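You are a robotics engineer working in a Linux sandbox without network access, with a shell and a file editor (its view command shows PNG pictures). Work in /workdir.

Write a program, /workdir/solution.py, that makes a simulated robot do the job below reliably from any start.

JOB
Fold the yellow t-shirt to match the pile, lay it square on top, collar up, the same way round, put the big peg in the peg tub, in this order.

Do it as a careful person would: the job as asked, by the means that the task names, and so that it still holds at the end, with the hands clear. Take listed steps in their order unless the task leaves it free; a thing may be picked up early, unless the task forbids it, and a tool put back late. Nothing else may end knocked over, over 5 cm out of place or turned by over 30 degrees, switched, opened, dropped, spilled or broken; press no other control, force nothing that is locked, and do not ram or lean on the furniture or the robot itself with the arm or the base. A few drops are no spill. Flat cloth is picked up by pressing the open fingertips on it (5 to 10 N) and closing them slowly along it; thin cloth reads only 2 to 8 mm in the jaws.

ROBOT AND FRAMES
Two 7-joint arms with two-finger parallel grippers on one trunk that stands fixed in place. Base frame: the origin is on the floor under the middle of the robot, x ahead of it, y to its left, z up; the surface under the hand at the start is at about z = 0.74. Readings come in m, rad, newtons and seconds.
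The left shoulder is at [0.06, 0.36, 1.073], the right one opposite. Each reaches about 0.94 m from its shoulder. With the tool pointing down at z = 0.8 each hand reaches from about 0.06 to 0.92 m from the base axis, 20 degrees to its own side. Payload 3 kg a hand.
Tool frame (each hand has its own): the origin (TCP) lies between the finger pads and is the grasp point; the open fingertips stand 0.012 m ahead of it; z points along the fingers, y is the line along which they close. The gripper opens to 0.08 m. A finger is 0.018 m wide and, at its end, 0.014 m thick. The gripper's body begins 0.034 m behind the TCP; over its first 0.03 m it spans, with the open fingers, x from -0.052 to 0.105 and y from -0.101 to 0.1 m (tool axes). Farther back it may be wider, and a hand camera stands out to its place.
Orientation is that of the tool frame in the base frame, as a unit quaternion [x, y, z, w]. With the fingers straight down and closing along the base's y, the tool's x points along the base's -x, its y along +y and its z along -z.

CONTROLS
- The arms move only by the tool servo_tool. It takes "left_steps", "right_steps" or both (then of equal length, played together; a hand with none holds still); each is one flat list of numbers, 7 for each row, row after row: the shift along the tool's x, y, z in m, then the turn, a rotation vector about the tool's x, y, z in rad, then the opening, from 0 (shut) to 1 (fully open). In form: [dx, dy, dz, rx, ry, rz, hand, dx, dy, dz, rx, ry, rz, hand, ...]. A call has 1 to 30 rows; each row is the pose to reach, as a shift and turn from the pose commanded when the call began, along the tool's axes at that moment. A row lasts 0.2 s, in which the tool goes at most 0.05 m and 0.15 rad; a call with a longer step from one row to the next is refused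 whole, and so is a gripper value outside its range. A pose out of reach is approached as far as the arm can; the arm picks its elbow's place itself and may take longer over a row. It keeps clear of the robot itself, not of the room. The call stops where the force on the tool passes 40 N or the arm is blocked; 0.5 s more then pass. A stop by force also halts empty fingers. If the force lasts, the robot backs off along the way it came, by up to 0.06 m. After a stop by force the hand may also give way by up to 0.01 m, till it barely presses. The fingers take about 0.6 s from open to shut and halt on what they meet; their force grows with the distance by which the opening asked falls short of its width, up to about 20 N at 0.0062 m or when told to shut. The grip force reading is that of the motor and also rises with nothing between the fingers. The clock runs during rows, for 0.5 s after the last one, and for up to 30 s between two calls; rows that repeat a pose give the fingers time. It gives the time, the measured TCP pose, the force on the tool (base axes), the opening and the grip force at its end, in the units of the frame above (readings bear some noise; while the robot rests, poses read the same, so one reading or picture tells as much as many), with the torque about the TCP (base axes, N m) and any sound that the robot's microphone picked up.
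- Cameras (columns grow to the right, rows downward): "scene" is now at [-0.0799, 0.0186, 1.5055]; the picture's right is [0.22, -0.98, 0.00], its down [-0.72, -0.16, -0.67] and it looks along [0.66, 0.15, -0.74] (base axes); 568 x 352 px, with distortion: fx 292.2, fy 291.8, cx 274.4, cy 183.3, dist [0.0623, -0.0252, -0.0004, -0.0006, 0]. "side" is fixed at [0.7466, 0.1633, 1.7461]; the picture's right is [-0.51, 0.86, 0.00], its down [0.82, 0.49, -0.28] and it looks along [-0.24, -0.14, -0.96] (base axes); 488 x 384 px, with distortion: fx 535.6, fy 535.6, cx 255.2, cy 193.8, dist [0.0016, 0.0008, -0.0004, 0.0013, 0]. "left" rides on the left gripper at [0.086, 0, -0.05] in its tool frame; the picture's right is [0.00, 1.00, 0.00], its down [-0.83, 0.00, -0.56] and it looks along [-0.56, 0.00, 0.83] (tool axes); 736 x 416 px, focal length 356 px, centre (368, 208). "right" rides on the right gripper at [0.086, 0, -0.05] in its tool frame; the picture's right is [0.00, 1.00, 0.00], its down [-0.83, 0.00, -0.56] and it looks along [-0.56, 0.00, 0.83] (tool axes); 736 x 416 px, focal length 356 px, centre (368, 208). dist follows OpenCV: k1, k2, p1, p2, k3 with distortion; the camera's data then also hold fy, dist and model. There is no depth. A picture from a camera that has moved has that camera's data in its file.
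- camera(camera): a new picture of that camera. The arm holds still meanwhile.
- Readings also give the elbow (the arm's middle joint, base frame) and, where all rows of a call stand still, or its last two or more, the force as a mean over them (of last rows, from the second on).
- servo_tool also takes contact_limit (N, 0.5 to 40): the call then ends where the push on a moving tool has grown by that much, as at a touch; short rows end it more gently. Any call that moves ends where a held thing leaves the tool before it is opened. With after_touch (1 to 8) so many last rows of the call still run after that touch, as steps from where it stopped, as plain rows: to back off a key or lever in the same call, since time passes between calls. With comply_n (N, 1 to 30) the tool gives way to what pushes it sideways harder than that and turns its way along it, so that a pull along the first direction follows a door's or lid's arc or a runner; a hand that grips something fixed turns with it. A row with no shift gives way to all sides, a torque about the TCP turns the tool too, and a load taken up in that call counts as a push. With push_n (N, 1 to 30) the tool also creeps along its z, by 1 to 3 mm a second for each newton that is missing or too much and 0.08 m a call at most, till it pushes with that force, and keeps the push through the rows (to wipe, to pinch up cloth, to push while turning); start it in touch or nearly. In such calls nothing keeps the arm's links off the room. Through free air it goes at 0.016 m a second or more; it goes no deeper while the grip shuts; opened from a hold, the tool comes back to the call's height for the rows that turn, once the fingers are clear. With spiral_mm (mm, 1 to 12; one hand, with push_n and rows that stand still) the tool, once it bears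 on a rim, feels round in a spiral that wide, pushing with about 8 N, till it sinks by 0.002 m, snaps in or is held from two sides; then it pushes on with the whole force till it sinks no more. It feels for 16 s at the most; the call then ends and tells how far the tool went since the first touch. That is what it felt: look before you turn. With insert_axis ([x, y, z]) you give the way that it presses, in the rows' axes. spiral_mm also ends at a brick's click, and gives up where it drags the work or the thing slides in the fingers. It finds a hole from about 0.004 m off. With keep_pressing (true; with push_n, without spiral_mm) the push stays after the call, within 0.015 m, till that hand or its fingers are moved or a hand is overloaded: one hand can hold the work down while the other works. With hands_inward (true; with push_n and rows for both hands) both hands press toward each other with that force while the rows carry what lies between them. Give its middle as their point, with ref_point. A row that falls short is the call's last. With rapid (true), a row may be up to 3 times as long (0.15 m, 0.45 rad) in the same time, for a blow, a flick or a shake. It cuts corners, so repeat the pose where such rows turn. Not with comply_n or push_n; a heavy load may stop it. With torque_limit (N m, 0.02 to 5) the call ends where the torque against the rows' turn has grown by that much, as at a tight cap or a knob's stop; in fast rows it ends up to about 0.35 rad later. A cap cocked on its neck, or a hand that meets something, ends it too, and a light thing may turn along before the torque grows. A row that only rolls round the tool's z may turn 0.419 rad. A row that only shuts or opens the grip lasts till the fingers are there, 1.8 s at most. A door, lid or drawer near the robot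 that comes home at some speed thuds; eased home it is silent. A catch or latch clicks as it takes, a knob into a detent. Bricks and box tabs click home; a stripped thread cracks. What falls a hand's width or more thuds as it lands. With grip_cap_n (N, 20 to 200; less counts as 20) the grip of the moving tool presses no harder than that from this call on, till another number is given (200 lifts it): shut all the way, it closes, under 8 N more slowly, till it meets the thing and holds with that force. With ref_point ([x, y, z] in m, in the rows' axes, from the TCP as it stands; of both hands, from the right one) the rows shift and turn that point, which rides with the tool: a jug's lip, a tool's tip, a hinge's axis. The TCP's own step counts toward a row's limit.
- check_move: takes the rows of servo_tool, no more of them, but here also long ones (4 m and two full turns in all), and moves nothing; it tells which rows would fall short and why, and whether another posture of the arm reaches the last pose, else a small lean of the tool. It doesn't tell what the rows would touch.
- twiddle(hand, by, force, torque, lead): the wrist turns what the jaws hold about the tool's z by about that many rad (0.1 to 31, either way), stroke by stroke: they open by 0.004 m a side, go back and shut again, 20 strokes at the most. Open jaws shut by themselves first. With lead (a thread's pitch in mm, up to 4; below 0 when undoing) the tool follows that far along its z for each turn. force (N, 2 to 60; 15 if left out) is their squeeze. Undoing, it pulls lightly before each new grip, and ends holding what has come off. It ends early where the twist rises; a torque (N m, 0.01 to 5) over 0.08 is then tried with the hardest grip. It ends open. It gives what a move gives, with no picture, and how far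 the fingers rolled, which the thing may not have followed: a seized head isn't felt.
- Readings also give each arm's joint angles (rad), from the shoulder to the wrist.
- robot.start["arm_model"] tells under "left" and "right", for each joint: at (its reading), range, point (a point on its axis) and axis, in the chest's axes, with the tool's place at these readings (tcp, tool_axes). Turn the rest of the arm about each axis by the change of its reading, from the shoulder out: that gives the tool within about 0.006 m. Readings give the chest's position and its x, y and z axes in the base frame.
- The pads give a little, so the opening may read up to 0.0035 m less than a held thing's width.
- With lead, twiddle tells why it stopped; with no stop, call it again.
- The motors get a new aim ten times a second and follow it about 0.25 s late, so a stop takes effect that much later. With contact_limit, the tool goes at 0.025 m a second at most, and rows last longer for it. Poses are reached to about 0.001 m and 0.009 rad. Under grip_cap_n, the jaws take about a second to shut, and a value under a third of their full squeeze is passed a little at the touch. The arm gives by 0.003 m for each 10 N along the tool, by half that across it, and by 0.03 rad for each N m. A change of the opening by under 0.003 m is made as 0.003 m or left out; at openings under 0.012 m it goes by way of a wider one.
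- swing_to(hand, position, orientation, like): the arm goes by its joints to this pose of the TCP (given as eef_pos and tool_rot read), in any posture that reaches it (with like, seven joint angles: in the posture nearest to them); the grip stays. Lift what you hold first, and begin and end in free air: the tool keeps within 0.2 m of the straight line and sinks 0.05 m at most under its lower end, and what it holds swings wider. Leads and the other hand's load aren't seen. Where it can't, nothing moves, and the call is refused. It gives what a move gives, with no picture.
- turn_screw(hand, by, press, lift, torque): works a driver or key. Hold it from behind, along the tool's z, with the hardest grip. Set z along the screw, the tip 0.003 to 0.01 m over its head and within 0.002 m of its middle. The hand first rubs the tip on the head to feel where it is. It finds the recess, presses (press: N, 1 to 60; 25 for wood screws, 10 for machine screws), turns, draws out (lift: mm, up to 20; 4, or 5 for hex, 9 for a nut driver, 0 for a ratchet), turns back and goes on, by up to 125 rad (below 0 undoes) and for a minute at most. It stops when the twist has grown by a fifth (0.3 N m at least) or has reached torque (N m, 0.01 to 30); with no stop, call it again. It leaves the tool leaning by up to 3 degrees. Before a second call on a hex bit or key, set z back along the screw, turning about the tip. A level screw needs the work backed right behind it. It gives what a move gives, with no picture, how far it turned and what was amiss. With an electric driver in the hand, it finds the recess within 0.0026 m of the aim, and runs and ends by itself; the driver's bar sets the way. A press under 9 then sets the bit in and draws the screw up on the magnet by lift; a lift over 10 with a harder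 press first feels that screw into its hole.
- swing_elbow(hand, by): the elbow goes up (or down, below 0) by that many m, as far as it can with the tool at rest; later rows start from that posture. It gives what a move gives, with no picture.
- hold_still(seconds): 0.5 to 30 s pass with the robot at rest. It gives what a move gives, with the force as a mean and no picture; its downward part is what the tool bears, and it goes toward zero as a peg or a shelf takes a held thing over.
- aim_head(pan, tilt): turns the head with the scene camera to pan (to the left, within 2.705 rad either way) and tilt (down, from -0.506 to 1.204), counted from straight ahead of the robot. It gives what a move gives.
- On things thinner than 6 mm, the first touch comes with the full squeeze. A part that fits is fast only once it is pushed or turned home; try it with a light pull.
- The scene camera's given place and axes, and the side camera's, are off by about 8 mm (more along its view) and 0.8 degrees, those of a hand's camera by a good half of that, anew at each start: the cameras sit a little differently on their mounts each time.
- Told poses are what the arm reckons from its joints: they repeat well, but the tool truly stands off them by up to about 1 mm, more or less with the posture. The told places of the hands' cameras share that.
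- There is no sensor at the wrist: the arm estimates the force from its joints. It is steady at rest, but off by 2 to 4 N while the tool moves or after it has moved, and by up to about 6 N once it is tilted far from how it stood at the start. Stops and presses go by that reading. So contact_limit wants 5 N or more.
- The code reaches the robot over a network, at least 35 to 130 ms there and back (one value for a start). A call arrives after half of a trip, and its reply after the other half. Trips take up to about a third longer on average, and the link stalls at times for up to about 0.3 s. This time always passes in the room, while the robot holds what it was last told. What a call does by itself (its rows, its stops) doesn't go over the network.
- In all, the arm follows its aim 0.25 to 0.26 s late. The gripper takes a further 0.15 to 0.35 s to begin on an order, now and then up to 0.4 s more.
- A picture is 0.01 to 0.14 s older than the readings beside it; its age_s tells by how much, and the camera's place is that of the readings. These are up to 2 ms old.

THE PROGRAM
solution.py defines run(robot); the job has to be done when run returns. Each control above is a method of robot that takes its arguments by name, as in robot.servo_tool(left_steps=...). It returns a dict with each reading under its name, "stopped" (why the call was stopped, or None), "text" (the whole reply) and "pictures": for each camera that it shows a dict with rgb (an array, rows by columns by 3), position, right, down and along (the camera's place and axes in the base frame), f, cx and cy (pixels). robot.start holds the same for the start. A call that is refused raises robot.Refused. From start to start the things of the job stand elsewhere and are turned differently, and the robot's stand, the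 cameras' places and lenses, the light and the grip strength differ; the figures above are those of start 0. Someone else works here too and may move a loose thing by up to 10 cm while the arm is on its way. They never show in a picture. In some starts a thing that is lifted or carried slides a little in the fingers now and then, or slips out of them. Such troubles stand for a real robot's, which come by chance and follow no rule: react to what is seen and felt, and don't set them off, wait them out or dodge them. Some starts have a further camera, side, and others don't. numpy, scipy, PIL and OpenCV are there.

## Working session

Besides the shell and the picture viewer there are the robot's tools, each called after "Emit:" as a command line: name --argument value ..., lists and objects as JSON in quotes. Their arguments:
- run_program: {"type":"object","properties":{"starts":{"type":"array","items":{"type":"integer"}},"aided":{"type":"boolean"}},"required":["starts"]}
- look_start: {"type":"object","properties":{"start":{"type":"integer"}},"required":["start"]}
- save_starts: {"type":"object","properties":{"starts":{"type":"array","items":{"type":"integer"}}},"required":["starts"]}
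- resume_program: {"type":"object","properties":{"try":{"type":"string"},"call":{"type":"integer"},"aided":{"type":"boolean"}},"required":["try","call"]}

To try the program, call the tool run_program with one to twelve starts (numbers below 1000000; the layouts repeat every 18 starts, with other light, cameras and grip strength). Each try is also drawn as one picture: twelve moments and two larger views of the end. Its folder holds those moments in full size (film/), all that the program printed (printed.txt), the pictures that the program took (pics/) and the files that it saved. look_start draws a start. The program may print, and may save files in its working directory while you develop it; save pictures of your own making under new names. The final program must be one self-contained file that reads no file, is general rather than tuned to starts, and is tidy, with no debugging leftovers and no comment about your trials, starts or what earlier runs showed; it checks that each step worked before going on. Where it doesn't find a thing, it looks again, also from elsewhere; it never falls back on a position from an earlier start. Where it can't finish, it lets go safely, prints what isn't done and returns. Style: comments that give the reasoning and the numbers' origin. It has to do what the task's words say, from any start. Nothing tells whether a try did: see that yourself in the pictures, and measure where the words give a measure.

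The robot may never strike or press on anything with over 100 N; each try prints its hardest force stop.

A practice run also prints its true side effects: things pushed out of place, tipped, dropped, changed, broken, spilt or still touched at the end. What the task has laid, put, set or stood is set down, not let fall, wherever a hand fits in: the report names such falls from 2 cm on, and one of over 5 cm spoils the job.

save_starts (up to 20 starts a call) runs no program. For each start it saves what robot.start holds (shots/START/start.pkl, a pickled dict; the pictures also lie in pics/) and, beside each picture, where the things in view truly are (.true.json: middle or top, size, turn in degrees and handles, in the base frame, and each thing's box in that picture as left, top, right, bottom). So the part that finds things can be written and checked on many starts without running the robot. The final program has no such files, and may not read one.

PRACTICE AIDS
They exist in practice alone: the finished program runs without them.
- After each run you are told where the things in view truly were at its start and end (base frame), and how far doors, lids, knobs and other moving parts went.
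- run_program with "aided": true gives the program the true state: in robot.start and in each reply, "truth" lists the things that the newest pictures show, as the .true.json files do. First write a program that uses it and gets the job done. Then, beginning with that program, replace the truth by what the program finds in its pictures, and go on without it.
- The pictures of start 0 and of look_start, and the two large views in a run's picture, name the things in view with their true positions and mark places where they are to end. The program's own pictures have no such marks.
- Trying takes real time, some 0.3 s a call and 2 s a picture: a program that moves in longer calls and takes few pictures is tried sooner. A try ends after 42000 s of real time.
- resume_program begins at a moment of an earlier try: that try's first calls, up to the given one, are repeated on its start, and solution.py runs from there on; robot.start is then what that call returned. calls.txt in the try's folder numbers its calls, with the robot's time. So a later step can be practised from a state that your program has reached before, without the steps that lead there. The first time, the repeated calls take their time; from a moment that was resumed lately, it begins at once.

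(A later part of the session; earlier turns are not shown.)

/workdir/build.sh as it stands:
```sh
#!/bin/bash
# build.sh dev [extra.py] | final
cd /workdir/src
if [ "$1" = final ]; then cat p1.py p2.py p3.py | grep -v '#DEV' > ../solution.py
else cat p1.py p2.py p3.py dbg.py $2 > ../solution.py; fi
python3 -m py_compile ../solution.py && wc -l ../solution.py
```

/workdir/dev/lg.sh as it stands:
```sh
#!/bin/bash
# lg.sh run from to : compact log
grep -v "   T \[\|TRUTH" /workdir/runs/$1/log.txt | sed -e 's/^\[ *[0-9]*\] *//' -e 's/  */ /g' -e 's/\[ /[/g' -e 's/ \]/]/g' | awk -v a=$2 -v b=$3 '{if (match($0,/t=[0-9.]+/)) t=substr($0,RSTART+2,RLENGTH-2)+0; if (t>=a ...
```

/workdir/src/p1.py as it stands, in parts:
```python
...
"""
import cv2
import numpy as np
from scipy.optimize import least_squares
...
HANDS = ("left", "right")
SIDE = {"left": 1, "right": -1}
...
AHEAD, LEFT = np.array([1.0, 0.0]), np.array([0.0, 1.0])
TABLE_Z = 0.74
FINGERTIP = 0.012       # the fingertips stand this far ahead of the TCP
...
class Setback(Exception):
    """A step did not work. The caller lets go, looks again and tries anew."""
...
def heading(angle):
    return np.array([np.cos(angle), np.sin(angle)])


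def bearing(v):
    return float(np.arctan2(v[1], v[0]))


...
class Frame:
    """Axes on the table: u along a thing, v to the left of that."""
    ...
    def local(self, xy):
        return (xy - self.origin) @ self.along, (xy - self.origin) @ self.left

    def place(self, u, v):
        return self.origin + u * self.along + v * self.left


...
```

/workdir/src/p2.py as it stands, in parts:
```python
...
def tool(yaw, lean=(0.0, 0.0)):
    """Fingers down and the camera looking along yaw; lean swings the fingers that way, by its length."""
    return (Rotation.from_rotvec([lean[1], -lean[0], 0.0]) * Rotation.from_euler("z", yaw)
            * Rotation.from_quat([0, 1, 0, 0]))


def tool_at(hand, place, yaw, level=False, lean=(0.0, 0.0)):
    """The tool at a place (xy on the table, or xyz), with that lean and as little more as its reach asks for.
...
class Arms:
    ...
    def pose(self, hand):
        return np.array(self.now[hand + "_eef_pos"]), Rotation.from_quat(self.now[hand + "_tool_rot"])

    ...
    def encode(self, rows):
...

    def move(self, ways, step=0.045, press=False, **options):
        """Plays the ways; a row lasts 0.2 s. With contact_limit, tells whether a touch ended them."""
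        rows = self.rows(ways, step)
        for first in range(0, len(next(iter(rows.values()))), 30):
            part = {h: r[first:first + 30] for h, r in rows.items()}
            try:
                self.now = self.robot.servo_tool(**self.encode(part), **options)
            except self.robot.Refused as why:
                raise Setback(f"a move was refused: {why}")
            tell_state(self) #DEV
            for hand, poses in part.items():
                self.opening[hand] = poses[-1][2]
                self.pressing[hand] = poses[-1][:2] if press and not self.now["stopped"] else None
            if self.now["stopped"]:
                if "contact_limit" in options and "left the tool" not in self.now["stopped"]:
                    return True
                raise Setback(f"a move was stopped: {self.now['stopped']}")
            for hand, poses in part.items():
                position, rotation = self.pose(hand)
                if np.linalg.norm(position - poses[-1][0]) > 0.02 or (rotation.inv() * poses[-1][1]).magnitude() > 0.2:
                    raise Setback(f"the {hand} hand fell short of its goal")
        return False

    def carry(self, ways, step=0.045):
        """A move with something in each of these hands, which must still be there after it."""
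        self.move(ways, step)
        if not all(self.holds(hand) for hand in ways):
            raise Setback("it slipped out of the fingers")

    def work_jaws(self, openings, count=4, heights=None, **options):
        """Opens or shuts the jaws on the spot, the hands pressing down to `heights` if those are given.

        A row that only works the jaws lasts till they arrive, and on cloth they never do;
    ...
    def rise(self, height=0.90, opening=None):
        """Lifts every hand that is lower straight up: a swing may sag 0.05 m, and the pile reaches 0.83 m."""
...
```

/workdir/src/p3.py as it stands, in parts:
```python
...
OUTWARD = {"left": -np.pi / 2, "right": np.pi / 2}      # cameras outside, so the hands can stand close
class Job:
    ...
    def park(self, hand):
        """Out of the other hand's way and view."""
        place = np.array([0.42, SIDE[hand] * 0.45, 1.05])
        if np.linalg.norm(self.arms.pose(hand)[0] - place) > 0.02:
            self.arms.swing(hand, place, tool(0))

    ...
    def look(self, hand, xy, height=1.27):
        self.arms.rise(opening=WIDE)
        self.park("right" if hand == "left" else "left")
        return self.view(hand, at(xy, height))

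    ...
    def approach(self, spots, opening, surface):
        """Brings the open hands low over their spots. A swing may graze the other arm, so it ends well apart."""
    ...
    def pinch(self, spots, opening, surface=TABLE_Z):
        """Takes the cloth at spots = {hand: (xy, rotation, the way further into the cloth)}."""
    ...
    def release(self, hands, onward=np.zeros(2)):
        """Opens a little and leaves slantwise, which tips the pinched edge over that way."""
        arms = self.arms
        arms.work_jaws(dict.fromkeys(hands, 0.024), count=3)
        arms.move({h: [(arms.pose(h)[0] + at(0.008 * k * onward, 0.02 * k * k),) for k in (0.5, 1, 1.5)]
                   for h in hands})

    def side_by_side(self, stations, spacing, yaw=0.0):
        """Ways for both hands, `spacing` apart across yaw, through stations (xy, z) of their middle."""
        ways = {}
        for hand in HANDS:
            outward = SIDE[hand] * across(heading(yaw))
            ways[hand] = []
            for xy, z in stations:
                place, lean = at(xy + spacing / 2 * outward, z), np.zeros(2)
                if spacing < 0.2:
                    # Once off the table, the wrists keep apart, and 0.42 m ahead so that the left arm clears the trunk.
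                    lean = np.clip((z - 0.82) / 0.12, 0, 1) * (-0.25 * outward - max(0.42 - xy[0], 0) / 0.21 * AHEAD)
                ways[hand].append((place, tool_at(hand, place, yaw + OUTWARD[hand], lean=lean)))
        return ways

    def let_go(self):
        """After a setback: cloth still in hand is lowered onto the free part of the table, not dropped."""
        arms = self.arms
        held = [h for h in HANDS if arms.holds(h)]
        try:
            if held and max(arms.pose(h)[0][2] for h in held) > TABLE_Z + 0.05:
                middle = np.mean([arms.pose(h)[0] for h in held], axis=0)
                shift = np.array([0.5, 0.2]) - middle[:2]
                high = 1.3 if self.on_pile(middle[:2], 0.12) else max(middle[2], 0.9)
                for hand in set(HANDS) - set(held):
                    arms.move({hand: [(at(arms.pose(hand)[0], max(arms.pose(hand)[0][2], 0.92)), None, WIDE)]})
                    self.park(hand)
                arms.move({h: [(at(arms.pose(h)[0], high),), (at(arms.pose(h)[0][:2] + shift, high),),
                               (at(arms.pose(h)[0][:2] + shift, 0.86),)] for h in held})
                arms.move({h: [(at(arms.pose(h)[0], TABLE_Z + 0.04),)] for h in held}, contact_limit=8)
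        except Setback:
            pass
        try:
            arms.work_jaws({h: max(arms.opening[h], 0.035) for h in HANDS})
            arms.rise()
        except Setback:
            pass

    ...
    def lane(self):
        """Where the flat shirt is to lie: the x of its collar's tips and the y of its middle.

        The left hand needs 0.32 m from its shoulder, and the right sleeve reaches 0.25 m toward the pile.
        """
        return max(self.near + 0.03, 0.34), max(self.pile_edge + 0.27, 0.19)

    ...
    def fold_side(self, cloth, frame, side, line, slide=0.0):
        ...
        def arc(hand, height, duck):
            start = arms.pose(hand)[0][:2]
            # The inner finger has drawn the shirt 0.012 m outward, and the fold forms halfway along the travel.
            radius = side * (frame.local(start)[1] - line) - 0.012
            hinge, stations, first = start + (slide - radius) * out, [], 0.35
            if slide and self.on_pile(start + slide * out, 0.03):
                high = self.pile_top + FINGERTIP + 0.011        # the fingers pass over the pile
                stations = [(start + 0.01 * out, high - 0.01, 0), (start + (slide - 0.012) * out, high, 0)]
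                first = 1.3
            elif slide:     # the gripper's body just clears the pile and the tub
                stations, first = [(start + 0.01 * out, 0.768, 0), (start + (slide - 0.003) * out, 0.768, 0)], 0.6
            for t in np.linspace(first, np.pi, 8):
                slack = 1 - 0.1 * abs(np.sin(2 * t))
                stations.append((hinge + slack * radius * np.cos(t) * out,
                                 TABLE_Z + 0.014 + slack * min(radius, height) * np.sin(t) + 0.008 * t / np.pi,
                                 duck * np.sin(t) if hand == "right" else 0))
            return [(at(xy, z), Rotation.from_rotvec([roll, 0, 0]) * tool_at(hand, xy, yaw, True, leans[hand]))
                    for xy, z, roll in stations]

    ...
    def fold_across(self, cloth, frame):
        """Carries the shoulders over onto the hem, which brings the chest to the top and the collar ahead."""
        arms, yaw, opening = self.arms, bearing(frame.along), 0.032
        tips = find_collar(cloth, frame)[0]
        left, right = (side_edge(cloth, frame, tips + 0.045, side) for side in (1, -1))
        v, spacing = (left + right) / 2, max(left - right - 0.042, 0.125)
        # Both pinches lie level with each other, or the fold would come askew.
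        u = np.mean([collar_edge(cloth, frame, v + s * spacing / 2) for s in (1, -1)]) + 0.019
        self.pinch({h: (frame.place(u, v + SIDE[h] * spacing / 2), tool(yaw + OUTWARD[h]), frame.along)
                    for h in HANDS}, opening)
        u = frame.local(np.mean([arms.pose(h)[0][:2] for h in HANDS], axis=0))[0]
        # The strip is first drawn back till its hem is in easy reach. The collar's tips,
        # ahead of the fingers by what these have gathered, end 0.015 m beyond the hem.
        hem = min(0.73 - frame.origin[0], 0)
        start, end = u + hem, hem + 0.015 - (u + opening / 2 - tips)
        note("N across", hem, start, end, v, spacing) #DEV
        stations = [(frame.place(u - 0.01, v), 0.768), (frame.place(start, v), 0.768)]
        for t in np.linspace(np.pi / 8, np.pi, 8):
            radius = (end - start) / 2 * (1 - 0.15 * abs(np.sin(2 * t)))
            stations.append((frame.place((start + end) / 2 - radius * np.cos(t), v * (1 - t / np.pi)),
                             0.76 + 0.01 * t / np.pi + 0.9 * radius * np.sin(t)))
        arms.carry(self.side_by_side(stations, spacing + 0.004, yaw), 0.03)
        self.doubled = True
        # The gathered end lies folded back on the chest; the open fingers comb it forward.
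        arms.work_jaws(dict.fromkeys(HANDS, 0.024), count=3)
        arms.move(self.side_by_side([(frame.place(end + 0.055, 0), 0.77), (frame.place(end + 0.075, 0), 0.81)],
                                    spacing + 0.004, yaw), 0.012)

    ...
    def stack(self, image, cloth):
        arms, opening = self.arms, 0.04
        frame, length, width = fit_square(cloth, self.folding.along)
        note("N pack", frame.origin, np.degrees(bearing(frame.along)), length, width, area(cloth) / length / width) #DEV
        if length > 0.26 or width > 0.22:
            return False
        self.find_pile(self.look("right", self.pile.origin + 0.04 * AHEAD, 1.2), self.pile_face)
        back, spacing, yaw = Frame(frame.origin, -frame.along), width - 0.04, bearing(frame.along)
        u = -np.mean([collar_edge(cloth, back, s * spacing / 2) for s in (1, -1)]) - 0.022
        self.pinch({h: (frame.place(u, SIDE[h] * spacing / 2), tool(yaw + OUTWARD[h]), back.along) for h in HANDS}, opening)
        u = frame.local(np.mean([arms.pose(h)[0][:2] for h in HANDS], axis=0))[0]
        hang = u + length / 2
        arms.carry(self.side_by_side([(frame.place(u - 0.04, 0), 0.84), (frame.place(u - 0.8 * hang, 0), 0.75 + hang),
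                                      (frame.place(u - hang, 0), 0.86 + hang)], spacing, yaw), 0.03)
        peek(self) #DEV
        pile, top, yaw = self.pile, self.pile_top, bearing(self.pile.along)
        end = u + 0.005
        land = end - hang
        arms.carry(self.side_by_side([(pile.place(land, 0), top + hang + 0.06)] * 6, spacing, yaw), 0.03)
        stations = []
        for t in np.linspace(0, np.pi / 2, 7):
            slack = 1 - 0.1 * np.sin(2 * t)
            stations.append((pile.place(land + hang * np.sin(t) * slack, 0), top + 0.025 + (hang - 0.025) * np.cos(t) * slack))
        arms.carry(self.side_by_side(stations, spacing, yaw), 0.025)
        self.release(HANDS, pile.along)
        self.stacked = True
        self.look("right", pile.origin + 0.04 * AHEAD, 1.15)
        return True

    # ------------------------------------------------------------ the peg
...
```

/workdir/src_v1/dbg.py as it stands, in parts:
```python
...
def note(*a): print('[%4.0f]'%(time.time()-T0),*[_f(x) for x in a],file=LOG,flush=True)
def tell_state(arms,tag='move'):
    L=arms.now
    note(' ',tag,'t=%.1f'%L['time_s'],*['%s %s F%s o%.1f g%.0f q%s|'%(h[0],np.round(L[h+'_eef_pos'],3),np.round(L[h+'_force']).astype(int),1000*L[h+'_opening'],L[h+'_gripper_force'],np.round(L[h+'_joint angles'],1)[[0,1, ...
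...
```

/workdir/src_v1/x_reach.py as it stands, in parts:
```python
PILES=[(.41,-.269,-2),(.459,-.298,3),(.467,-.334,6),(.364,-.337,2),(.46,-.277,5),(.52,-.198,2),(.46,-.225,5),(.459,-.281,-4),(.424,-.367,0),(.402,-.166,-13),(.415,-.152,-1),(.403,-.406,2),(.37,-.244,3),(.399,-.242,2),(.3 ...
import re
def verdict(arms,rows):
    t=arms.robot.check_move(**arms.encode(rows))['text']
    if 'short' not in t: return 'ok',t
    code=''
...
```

View /workdir/pics/a.jpg

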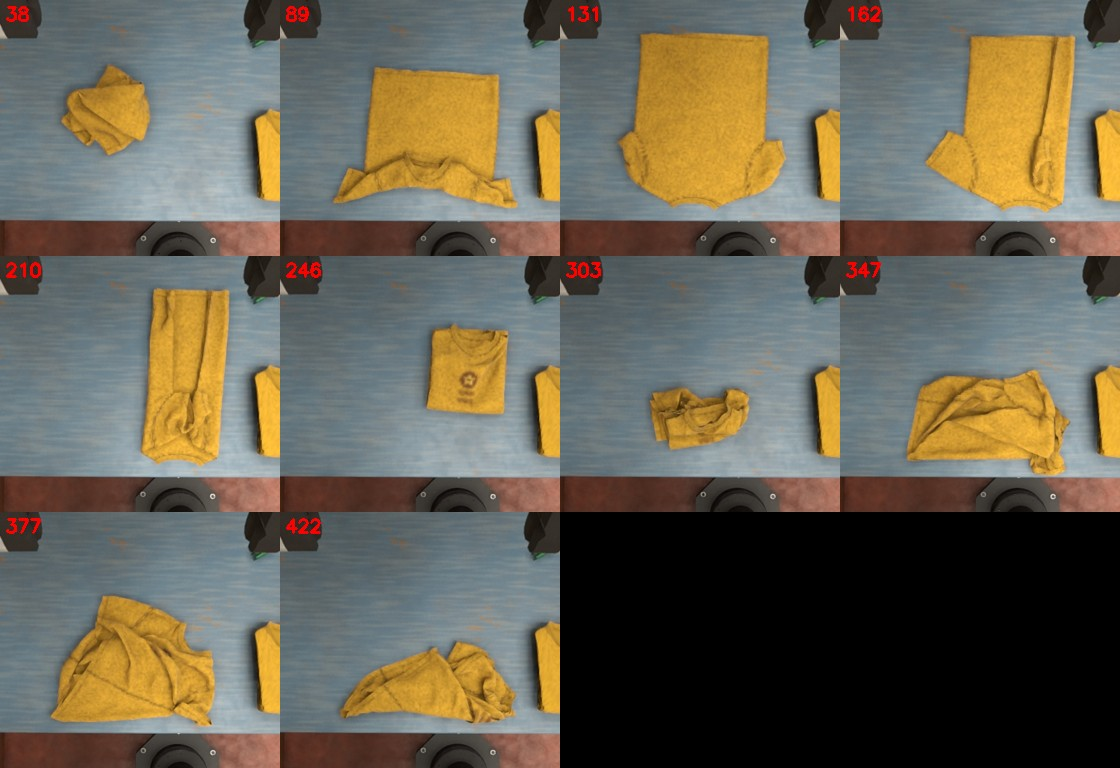

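```bash
cd /workdir; dev/lg.sh 027_start557 100 125 400 | tail -7;  dev/lg.sh 027_start557 165 290 330 | sed 's/F\[[^]]*\]//g'
```

```text
move t=113.4 l [0.722 0.352 0.83] F[0 -1 0] o2.7 g21 q[0. 0.7 0. 0.]| r [0.722 0.066 0.831] F[0 0 0] o3.2 g21 q[0.5 1.1 0.1 -0.1]| 
move t=115.5 l [0.802 0.351 0.768] F[0 0 1] o2.7 g20 q[0. 1. 0. -0.]| r [0.788 0.064 0.776] F[1 0 0] o3.2 g21 q[0.5 1.4 0.1 -0.1]| right hand out of reach, approached as far as the arm can: row 3 (row 3: the arm is stretched; short by 0.016 m and 0.035 rad)
move t=117.2 l [0.803 0.351 0.768] F[1 0 1] o23.7 g0 q[0. 1. 0. -0.]| r [0.788 0.064 0.776] F[2 0 1] o24.1 g0 q[0.5 1.4 0. -0.1]| 
move t=117.9 l [0.807 0.352 0.773] F[0 0 1] o23.7 g0 q[0. 1. 0. -0.]| r [0.789 0.063 0.778] F[1 0 0] o24.1 g0 q[0.5 1.4 0.1 -0.1]| right hand out of reach, approached as far as the arm can: row 1 (row 1: the arm is stretched; short by 0.004 m and 0.0 rad)
SETBACK the left hand fell short of its goal
move t=120.3 l [0.807 0.351 0.773] F[1 0 0] o34.7 g0 q[0. 1. 0. -0.]| r [0.788 0.063 0.779] F[1 -1 0] o35.1 g0 q[0.5 1.4 0.1 -0.1]| 
move t=121.6 l [0.807 0.351 0.901] F[1 1 2] o34.7 g0 q[0. 0.8 0. -0.]| r [0.788 0.063 0.9] F[1 0 1] o35.1 g0 q[0.5 1.1 -0. 0.]| 
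swing t=167.5 l [0.806 0.226 0.95]  o79.6 g0 q[0.2 0.8 -0. 0.]| r [0.5 -0.001 0.88]  o80.0 g0 q[0.7 0.3 0. -0.4]| 
move t=172.6 l [0.806 0.226 0.785]  o27.8 g0 q[0.2 1. 0. 0.]| r [0.501 0.335 0.786]  o28.1 g0 q[1. 1.4 0.1 -0.3]| 
move t=174.4 l [0.806 0.226 0.76]  o27.8 g0 q[0.2 1.1 0. 0.]| r [0.499 0.332 0.76]  o28.1 g0 q[1. 1.5 0. -0.3]| 
move t=175.3 l [0.807 0.226 0.755]  o27.8 g0 q[0.2 1.1 0. 0.]| r [0.499 0.332 0.76]  o28.1 g0 q[1. 1.5 0. -0.3]| right hand out of reach, approached as far as the arm can: row 1 (row 1: the arm is stretched; short by 0.008 m and 0.0 rad)
move t=177.9 l [0.807 0.226 0.755]  o11.2 g1 q[0.2 1.1 0. 0.]| r [0.499 0.332 0.76]  o13.3 g0 q[1. 1.4 0.1 -0.3]| 
move t=180.4 l [0.807 0.226 0.755]  o3.4 g20 q[0.2 1.1 0. 0.]| r [0.5 0.332 0.76]  o0.0 g27 q[1. 1.5 0.1 -0.3]| 
move t=181.3 l [0.806 0.226 0.765]  o3.4 g19 q[0.2 1.1 0. 0.]| r [0.5 0.332 0.772]  o0.0 g26 q[1. 1.4 0.1 -0.3]| 
move t=183.2 l [0.807 0.226 0.765]  o3.4 g19 q[0.2 1.1 0. 0.]| r [0.5 0.332 0.772]  o33.0 g0 q[1. 1.4 0.1 -0.3]| 
move t=184.9 l [0.807 0.226 0.765]  o3.4 g19 q[0.2 1.1 0. 0.]| r [0.5 0.33 0.775]  o33.0 g0 q[1. 1.3 0.1 -0.3]| 
move t=186.1 l [0.807 0.226 0.765]  o3.4 g19 q[0.2 1.1 0. 0.]| r [0.501 0.329 0.761]  o33.0 g0 q[1. 1.4 0.1 -0.3]| 
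move t=187.9 l [0.807 0.226 0.765]  o3.4 g20 q[0.2 1.1 0. 0.]| r [0.501 0.329 0.757]  o2.4 g28 q[1. 1.4 0.1 -0.3]| 
move t=189.3 l [0.807 0.226 0.765]  o3.4 g18 q[0.2 1.1 0. 0.]| r [0.5 0.329 0.764]  o2.4 g20 q[1. 1.4 0.1 -0.3]| 
move t=192.9 l [0.8 0.138 0.762]  o3.4 g19 q[0.3 1.2 0. -0.]| r [0.482 0.083 0.764]  o2.4 g20 q[0.8 0.7 -0. -0.5]| 
move t=199.1 l [0.799 0.138 0.762]  o23.6 g0 q[0.3 1.2 0. -0.]| r [0.482 0.083 0.763]  o24.4 g0 q[0.8 0.7 -0. -0.4]| 
move t=200.3 l [0.798 0.126 0.806]  o23.6 g0 q[0.3 1.1 0. -0.]| r [0.482 0.071 0.807]  o24.4 g0 q[0.8 0.6 -0. -0.4]| 
move t=202.5 l [0.799 0.125 0.95]  o23.6 g0 q[0.3 0.9 0. -0.]| r [0.42 -0.06 0.88]  o24.4 g0 q[0.5 0.1 0.2 -0.]| 
move t=203.8 l [0.799 0.126 0.95]  o23.6 g0 q[0.3 0.9 0. -0.]| r [0.42 -0.06 0.9]  o80.0 g0 q[0.5 0.1 0.2 -0.]| 
swing t=205.9 l [0.799 0.125 0.95]  o23.6 g0 q[0.3 0.9 0. -0.]| r [0.42 -0.45 1.05]  o80.0 g0 q[-0.2 -0.5 -0. -0.]| 
swing t=207.8 l [0.54 0.221 1.27]  o23.6 g0 q[0.2 0.2 0. 0.1]| r [0.42 -0.45 1.05]  o80.0 g0 q[-0.2 -0.5 -0. -0.]| 
move t=209.9 l [0.54 0.22 1.27]  o79.5 g0 q[0.2 0.2 0. 0.1]| r [0.42 -0.45 1.05]  o80.0 g0 q[-0.2 -0.5 -0. -0.]| 
CHECKPOINT step t=209.9
widths [0.1897 0.1857 0.1883] collar -0.4393 -0.0070 0.0025 yaw -4.0735
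swing t=213.4 l [0.422 0.242 0.88]  o79.5 g0 q[0.2 -0.1 0.1 0.]| r [0.42 -0.45 1.05]  o80.0 g0 q[-0.2 -0.5 -0. -0.]| 
swing t=216.5 l [0.422 0.243 0.88]  o79.5 g0 q[0.2 -0.1 0.1 0.]| r [0.412 -0.017 0.88]  o80.0 g0 q[0.8 0.2 -0. 0.]| 
move t=218.2 l [0.422 0.186 0.785]  o37.9 g0 q[0.4 0.3 0. -0.1]| r [0.412 0.039 0.785]  o39.0 g0 q[0.8 0.5 0. -0.]| 
move t=219.7 l [0.421 0.186 0.76]  o31.9 g0 q[0.4 0.4 0. -0.1]| r [0.413 0.041 0.76]  o32.9 g0 q[0.9 0.6 -0. 0.]| 
move t=221.3 l [0.423 0.185 0.756]  o2.1 g30 q[0.4 0.4 0. -0.1]| r [0.414 0.04 0.756]  o6.7 g3 q[0.9 0.6 -0. 0.]| 
move t=223.6 l [0.423 0.185 0.756]  o2.2 g21 q[0.4 0.4 0. -0.1]| r [0.413 0.041 0.756]  o13.3 g0 q[0.9 0.6 -0. 0.]| 
move t=226.0 l [0.423 0.185 0.756]  o2.2 g22 q[0.4 0.4 0. -0.1]| r [0.414 0.04 0.756]  o2.4 g21 q[0.8 0.6 -0. 0.]| 
move t=226.9 l [0.423 0.185 0.766]  o2.2 g21 q[0.4 0.3 0. -0.1]| r [0.414 0.04 0.765]  o2.4 g20 q[0.9 0.5 -0. 0.]| 
N across -0.0900 -0.4926 -0.1267 0.0012 0.1466
move t=233.6 l [0.699 0.168 0.769]  o2.2 g21 q[-0.2 0.9 0.5 -0.6]| r [0.688 0.019 0.77]  o2.4 g20 q[0.6 1. -0.1 0.1]| 
move t=235.3 l [0.699 0.168 0.769]  o24.1 g0 q[-0.2 0.9 0.5 -0.6]| r [0.688 0.019 0.77]  o24.3 g0 q[0.6 1. -0.1 0.1]| 
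move t=238.2 l [0.773 0.164 0.81]  o24.1 g0 q[-0.2 1.1 0.8 -0.8]| r [0.763 0.013 0.81]  o24.4 g0 q[0.5 1.2 -0.1 0.1]| 
move t=239.5 l [0.773 0.164 0.901]  o79.8 g0 q[-0.3 1. 0.9 -0.8]| r [0.763 0.013 0.901]  o80.0 g0 q[0.5 1. -0.1 0.1]| 
swing t=243.1 l [0.773 0.163 0.9]  o79.8 g0 q[-0.3 1. 0.9 -0.8]| r [0.42 -0.45 1.05]  o80.0 g0 q[-0.2 -0.5 -0. -0.]| 
swing t=245.5 l [0.54 0.22 1.27]  o79.8 g0 q[0.2 0.2 0. 0.1]| r [0.42 -0.45 1.05]  o80.0 g0 q[-0.2 -0.5 -0. -0.]| 
CHECKPOINT step t=245.5
N pack [0.6210 0.0943] -4.1849 0.2126 0.1911 0.9491
swing t=248.5 l [0.42 0.45 1.05]  o79.8 g0 q[-0.2 -0.5 -0. -0.]| r [0.42 -0.45 1.05]  o80.0 g0 q[-0.2 -0.5 -0. -0.]| 
swing t=251.3 l [0.42 0.45 1.05]  o79.8 g0 q[-0.2 -0.5 -0. -0.]| r [0.556 -0.157 1.2]  o80.0 g0 q[0.3 0.2 0. 0.1]| 
pile [0.5160 -0.1549] 2.4896 0.2167 0.1810 0.7750 print [-0.0231 0.0039] 0.0006
swing t=254.1 l [0.704 0.218 0.88]  o79.8 g0 q[0.2 0.6 0. -0.]| r [0.556 -0.157 1.2]  o80.0 g0 q[0.3 0.2 0. 0.2]| 
swing t=256.7 l [0.704 0.218 0.88]  o79.8 g0 q[0.2 0.6 0. -0.]| r [0.693 -0.041 0.88]  o80.0 g0 q[0.4 0.7 0. -0.]| 
move t=259.2 l [0.704 0.164 0.785]  o39.9 g0 q[-0.1 0.8 0.4 -0.5]| r [0.692 0.013 0.784]  o40.0 g0 q[0.5 1. 0. -0.]| 
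move t=260.7 l [0.703 0.163 0.762]  o40.0 g0 q[-0.1 0.9 0.4 -0.5]| r [0.693 0.013 0.762]  o40.0 g0 q[0.5 1. 0. -0.]| 
move t=262.5 l [0.705 0.163 0.76]  o11.8 g6 q[-0.1 0.9 0.4 -0.5]| r [0.694 0.014 0.76]  o10.2 g4 q[0.5 1. 0. -0.]| 
move t=265.9 l [0.705 0.162 0.76]  o12.7 g1 q[-0.1 0.9 0.4 -0.5]| r [0.695 0.014 0.76]  o12.4 g0 q[0.5 1. 0. -0.]| 
move t=268.4 l [0.704 0.163 0.76]  o5.6 g22 q[-0.1 0.9 0.4 -0.5]| r [0.694 0.014 0.76]  o4.3 g21 q[0.5 1. 0. -0.]| 
move t=269.3 l [0.704 0.163 0.763]  o5.3 g21 q[-0.1 0.9 0.4 -0.5]| r [0.694 0.014 0.764]  o4.2 g21 q[0.5 1. 0. -0.]| 
move t=272.3 l [0.52 0.176 1.044]  o5.1 g20 q[-0.6 -0.2 0.9 0.5]| r [0.509 0.025 1.043]  o4.0 g21 q[0.4 0.1 0.3 0.2]| 
move t=275.9 l [0.412 -0.083 1.028]  o5.1 g20 q[-0.9 -0.2 1.7 0.5]| r [0.419 -0.235 1.027]  o4.0 g21 q[0.2 -0.5 -0. 0.3]| 
move t=279.9 l [0.536 -0.078 0.901]  o5.1 g20 q[-2. -0.5 2.7 0.5]| r [0.55 -0.229 0.894]  o4.0 g21 q[0.3 0.2 -0. 0.3]| left hand out of reach, approached as far as the arm can: row 10 (row 10: the arm would meet the other arm; short by 0.01 m and 0.017 rad)
SETBACK the left hand fell short of its goal
move t=286.2 l [0.493 0.275 0.862]  o5.1 g20 q[-1.2 0.3 1.2 -0.4]| r [0.508 0.125 0.861]  o4.0 g21 q[0.6 0.6 0.2 0.]| 
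```

```bash
cd /workdir; python3 - <<'E'
s=open('src/p2.py').read()
old=s[s.index("    def move("):s.index("    def carry(")]
new='''    def move(self, ways, step=0.045, press=False, **options):
        """Plays the ways; a row lasts 0.2 s. With contact_limit, tells whether a touch ended them."""
        rows = self.rows(ways, step)
        done, count = 0, len(next(iter(rows.values())))
        while done < count:
            part = {h: r[done:done + 30] for h, r in rows.items()}
            try:
                self.now = self.robot.servo_tool(**self.encode(part), **options)
            except self.robot.Refused as why:
                raise Setback(f"a move was refused: {why}")
            tell_state(self) #DEV
            # A row that falls short ends the call. If it is by little, the rest is still played.
            short = re.search(r"as far as the arm can: row (\\d+)", self.now["text"])
            played = int(short.group(1)) if short else min(30, count - done)
            done += played
            last = {h: poses[played - 1] for h, poses in part.items()}
            for hand, (position, rotation, opening) in last.items():
                self.opening[hand] = opening
                self.pressing[hand] = (position, rotation) if press and not (short or self.now["stopped"]) else None
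            if self.now["stopped"]:
                if "contact_limit" in options and "left the tool" not in self.now["stopped"]:
                    return True
                raise Setback(f"a move was stopped: {self.now['stopped']}")
            for hand, (position, rotation, _) in last.items():
                if (np.linalg.norm(self.pose(hand)[0] - position) > 0.03
                        or (self.pose(hand)[1].inv() * rotation).magnitude() > 0.25):
                    raise Setback(f"the {hand} hand fell short of its goal")
            if short:       # lead back to the rows in steps that are allowed
                return done < count and self.move({h: r[done:] for h, r in rows.items()}, step + 1e-4, press, **options)
        return False

'''
s=s.replace(old,new)
open('src/p2.py','w').write(s)
s=open('src/p1.py').read()
s=s.replace("import cv2\n","import re\n\nimport cv2\n",1)
open('src/p1.py','w').write(s)
s=open('src/p3.py').read()
old=s[s.index("                if spacing < 0.2:"):s.index("                ways[hand].append((place, tool_at(hand, place, yaw + OUTWARD")]
new='''                if spacing < 0.2:
                    # The wrists lean apart; the right one only in the air, as its camera may be over the pile.
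                    # There they also stay 0.42 m ahead, so that the left arm clears the trunk.
                    lifted = np.clip((z - 0.82) / 0.12, 0, 1)
                    lean = -0.2 * outward * (1 if hand == "left" else lifted) - lifted * max(0.42 - xy[0], 0) / 0.21 * AHEAD
'''
s=s.replace(old,new)
s=s.replace('''    def let_go(self):''','''    def pinch_side_by_side(self, frame, u, v, spacing, opening, inward, surface=TABLE_Z):
        """Both hands pinch level with each other, closing along the frame. Gives their u after it."""
        ways = self.side_by_side([(frame.place(u, v), surface + FINGERTIP)], spacing, bearing(frame.along))
        self.pinch({h: (way[0][0][:2], way[0][1], inward * frame.along) for h, way in ways.items()}, opening, surface)
        return frame.local(np.mean([self.arms.pose(h)[0][:2] for h in HANDS], axis=0))[0]

    def let_go(self):''')
s=s.replace('''        # Both pinches lie level with each other, or the fold would come askew.
''','')
s=s.replace('''        self.pinch({h: (frame.place(u, v + SIDE[h] * spacing / 2), tool(yaw + OUTWARD[h]), frame.along)
                    for h in HANDS}, opening)
        u = frame.local(np.mean([arms.pose(h)[0][:2] for h in HANDS], axis=0))[0]
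''','''        u = self.pinch_side_by_side(frame, u, v, spacing, opening, 1)
''')
old=s[s.index("        self.pinch({h: (frame.place(u, SIDE[h] * spacing / 2)"):s.index("        self.release(HANDS, pile.along)")]
new='''        u = self.pinch_side_by_side(frame, u, 0, spacing, opening, -1)
        self.carry_to_pile(frame, u, u + length / 2, spacing)
'''
s=s.replace(old,new)
s=s.replace('''        self.release(HANDS, pile.along)
        self.stacked = True
        self.look("right", pile.origin + 0.04 * AHEAD, 1.15)
        return True
''','''        self.release(HANDS, self.pile.along)
        self.stacked = True
        self.look("right", self.pile.origin + 0.04 * AHEAD, 1.15)
        return True

    def carry_to_pile(self, frame, u, hang, spacing):
        arms, pile, top = self.arms, self.pile, self.pile_top
        high = top + hang + 0.05
        arms.carry(self.side_by_side([(frame.place(u - 0.02, 0), 0.84), (frame.place(u - 0.07, 0), 0.75 + hang),
                                      (frame.place(u - 0.07, 0), high)], spacing, bearing(frame.along)), 0.03)
        peek(self) #DEV
        land, yaw = u + 0.005 - hang, bearing(pile.along)
        arms.carry(self.side_by_side([(pile.place(land + 0.12, 0), high)] + [(pile.place(land, 0), high)] * 5,
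                                     spacing, yaw), 0.03)
        stations = []
        for t in np.linspace(0, np.pi / 2, 7):
            slack = 1 - 0.1 * np.sin(2 * t)
            stations.append((pile.place(land + hang * np.sin(t) * slack, 0), top + 0.025 + (hang - 0.025) * np.cos(t) * slack))
        arms.carry(self.side_by_side(stations, spacing, yaw), 0.025)
''')
s=s.replace("back, spacing, yaw = Frame(frame.origin, -frame.along), width - 0.04, bearing(frame.along)","back, spacing = Frame(frame.origin, -frame.along), width - 0.04")
s=s.replace("return max(self.near + 0.03, 0.34), max(","return max(self.near + 0.012, 0.34), max(")
s=s.replace('''                first = 1.3
''','''                hinge, radius, first = hinge + 0.01 * out, radius - 0.01, 1.3
''')
open('src/p3.py','w').write(s)
s=open('src/x_reach.py').read()
s=s[:s.index('def run')]+'''
def peek(job,cam=0): pass
def run(robot):
    job=Job(robot); arms=job.arms; job.pile_top=0.782
    arms.carry=arms.move
    frame=Frame((0.62,0.10),heading(-0.04))
    for i,(x,y,a) in enumerate(PILES):
        job.pile=Frame((x,y),heading(np.radians(a)))
        try:
            job.park('left'); job.park('right')
            ways=job.side_by_side([(frame.place(0.08,0),0.75)],0.15,-0.04)
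            job.approach({h:(w[0][0][:2],w[0][1],0) for h,w in ways.items()},0.04,0.76)
            note('PILE',i,x,y)
            job.carry_to_pile(frame,0.08,0.19,0.15)
            arms.rise()
        except Setback as why: note('SETBACK',why); arms.rise()
'''
open('src/x_reach3.py','w').write(s)
E
./build.sh dev x_reach3.py
```

```text
1226 ../solution.py
```

Emit:
run_program --starts '[190]' --aided true

```text
start 190: the program ran to its end; ended at 476 s after 163 calls; force stops 0; side effects: none; picture: runs/028_start190/film.png
truly, at the start (base frame, m): yellow t-shirt middle [0.501, 0.436, 0.762], its own corners (two of the hem, then the upper outer ends) [[0.452, 0.409, 0.743], [0.504, 0.442, 0.742], [0.538, 0.377, 0.741], [0.448, 0.547, 0.742]], the middle of its top edge [0.544, 0.474, 0.742], 22% lying open; big peg middle [0.619, -0.097, 0.748], turned -74.0 degrees; peg tub top [0.63, -0.22, 0.744], turned -90.0 degrees; peg tub middle [0.63, -0.22, 0.765], turned -90.0 degrees; folded yellow t-shirt middle [0.415, -0.152, 0.771], turned -91.0 degrees; folded yellow t-shirt middle [0.413, -0.161, 0.75], turned -93.0 degrees
truly, at the end (base frame, m): yellow t-shirt middle [0.501, 0.436, 0.762], its own corners (two of the hem, then the upper outer ends) [[0.452, 0.409, 0.743], [0.504, 0.442, 0.742], [0.538, 0.377, 0.741], [0.448, 0.547, 0.742]], the middle of its top edge [0.544, 0.474, 0.742], 22% lying open; big peg middle [0.619, -0.097, 0.748], turned -74.0 degrees; peg tub top [0.63, -0.22, 0.744], turned -90.0 degrees; peg tub middle [0.63, -0.22, 0.765], turned -90.0 degrees; folded yellow t-shirt middle [0.415, -0.152, 0.771], turned -91.0 degrees; folded yellow t-shirt middle [0.413, -0.161, 0.75], turned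 -93.0 degrees
```

```bash
cd /workdir; cat > dev/reach.py <<'E'
import re,sys
L=open(f'/workdir/runs/{sys.argv[1]}/log.txt').read().split('\n'); out=None
for i,l in enumerate(L):
    if 'PILE' in l:
        if out: print(out)
        out=l[12:28]; on=True; t0=None
    elif out and 'swing' in l: on=False
    elif out and on and 'move' in l:
        t=float(re.search(r't=([\d.]+)',l).group(1)); q=[x.split() for x in re.findall(r'q\[([^\]]*)\]',l)]
        m=re.search(r'(\w+) hand out.*\(row \d+: (.*)\)?',l)
        out+=' |%s L%s,%s R%s,%s'%('%.0fs'%(t-t0) if t0 else '',q[0][1],q[0][2],q[1][1],q[1][2])+(' <'+m.group(1)[0]+m.group(2)[8:60]+'>' if m else ''); t0=t
    elif out and 'SETB' in l: out+=l[6:]
print(out)
E
python3 dev/reach.py 028_start190 | cut -c1-420
```

```text
0 0.4100 -0.2690 | L0.2,0.2 R0.4,0.2 |5s L0.3,0.6 R-0.5,-0.2 |4s L0.8,0.3 R0.3,-0.2 |1s L0.6,0.3 R-0.,-0.2
1 0.4590 -0.2980 | L0.2,0.2 R0.4,0.2 |5s L0.4,0.5 R-0.5,-0.1 |4s L0.9,0.3 R0.3,-0.1 |1s L0.8,0.3 R0.1,-0.2
2 0.4670 -0.3340 | L0.2,0.2 R0.4,0.2 |5s L0.5,0.5 R-0.5,-0.2 |4s L1.,0.3 R0.4,-0.2 |1s L0.9,0.3 R0.1,-0.2
3 0.3640 -0.3370 | L0.2,0.2 R0.4,0.2 |6s L0.6,0.7 R-0.5,-0.2 |4s L0.9,0.2 R0.2,-0.2 |2s L0.7,0.3 R-0.1,-0.3
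4 0.4600 -0.2770 | L0.2,0.2 R0.4,0.2 |5s L0.4,0.5 R-0.5,-0.1 |4s L0.9,0.3 R0.4,-0.2 |2s L0.7,0.3 R0.1,-0.2
5 0.5200 -0.1980 | L0.2,0.2 R0.4,0.2 |5s L0.2,0.4 R-0.5,-0. |4s L0.8,0.3 R0.5,-0.1 |1s L0.7,0.3 R0.3,-0.1
6 0.4600 -0.2250 | L0.2,0.2 R0.4,0.2 |5s L0.2,0.5 R-0.5,-0.1 |4s L0.8,0.3 R0.4,-0.1 |1s L0.6,0.3 R0.1,-0.1
7 0.4590 -0.2810 | L0.2,0.2 R0.4,0.1 |5s L0.4,0.5 R-0.6,-0.1 |4s L0.9,0.3 R0.3,-0.2 |1s L0.8,0.3 R0.1,-0.2
8 0.4240 -0.3670 | L0.2,0.2 R0.4,0.2 |6s L0.6,0.6 R-0.5,-0.2 |4s L1.1,0.3 R0.3,-0.2 |2s L0.9,0.3 R0.,-0.3
9 0.4020 -0.1660 | L0.2,0.2 R0.4,0.2 |5s L0.1,0.5 R-0.6,-0. |3s L0.7,0.3 R0.2,-0. |1s L0.5,0.4 R-0.1,-0.
10 0.4150 -0.152 | L0.2,0.2 R0.4,0.2 |5s L0.,0.5 R-0.5,-0. |4s L0.6,0.3 R0.3,-0. |1s L0.4,0.4 R0.,-0.
11 0.4030 -0.406 | L0.2,0.2 R0.4,0.2 |6s L0.8,0.6 R-0.4,-0.3 |4s L1.,0.3 R0.2,-0.1 <lwould meet the other arm; short by 0.012 m and 0.0 r> |1s L1.1,0.3 R0.3,-0.1 |1s L1.,0.3 R0.,-0.1
12 0.3700 -0.244 | L0.2,0.2 R0.4,0.2 |5s L0.3,0.6 R-0.5,-0.1 |4s L0.7,0.3 R0.2,-0.1 |2s L0.5,0.3 R-0.1,-0.1
13 0.3990 -0.242 | L0.2,0.2 R0.4,0.2 |6s L0.3,0.6 R-0.5,-0.1 |4s L0.7,0.3 R0.2,-0.1 |1s L0.5,0.3 R-0.,-0.2
14 0.3670 -0.240 | L0.2,0.2 R0.4,0.2 |5s L0.3,0.6 R-0.5,-0.1 |4s L0.6,0.3 R0.2,-0.1 |1s L0.4,0.3 R-0.1,-0.1
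15 0.3690 -0.320 | L0.2,0.2 R0.4,0.2 |7s L0.5,0.7 R-0.5,-0.2 |4s L0.8,0.3 R0.2,-0.2 |2s L0.7,0.3 R-0.1,-0.3
16 0.3520 -0.332 | L0.2,0.2 R0.4,0.2 |6s L0.6,0.7 R-0.4,-0.2 |3s L0.8,0.2 R0.2,-0.2 |1s L0.7,0.3 R-0.2,-0.3
17 0.5200 -0.155 | L0.2,0.2 R0.4,0.2 |5s L0.,0.4 R-0.5,0. |4s L0.8,0.3 R0.5,-0.1 |1s L0.6,0.3 R0.3,-0.1
```

```bash
cd /workdir; python3 - <<'E'
s=open('src/p3.py').read()
old=s[s.index("                    # The wrists lean apart;"):s.index("                ways[hand].append((place, tool_at(hand, place, yaw + OUTWARD")]
new='''                    # The wrists lean apart; not the right one on the table, as its camera may be over the pile.
                    # In the air they also stay 0.42 m ahead, so that the left arm clears the trunk.
                    apart = 0.2 if hand == "left" else np.interp(z, (0.772, 0.805), (0, 0.2))
                    lean = -apart * outward - np.interp(z, (0.82, 0.94), (0, 1)) * max(0.42 - xy[0], 0) / 0.21 * AHEAD
'''
s=s.replace(old,new)
open('src/p3.py','w').write(s)
s=open('src/dbg.py').read()
s=s[:s.index('V=dict')]+'''_run=run
def run(robot):
    import traceback
    try: _run(robot)
    except Exception: note('SETBACK CRASH',traceback.format_exc()[-600:])
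'''
open('src/dbg.py','w').write(s)
E
./build.sh dev
```

```text
1204 ../solution.py
```

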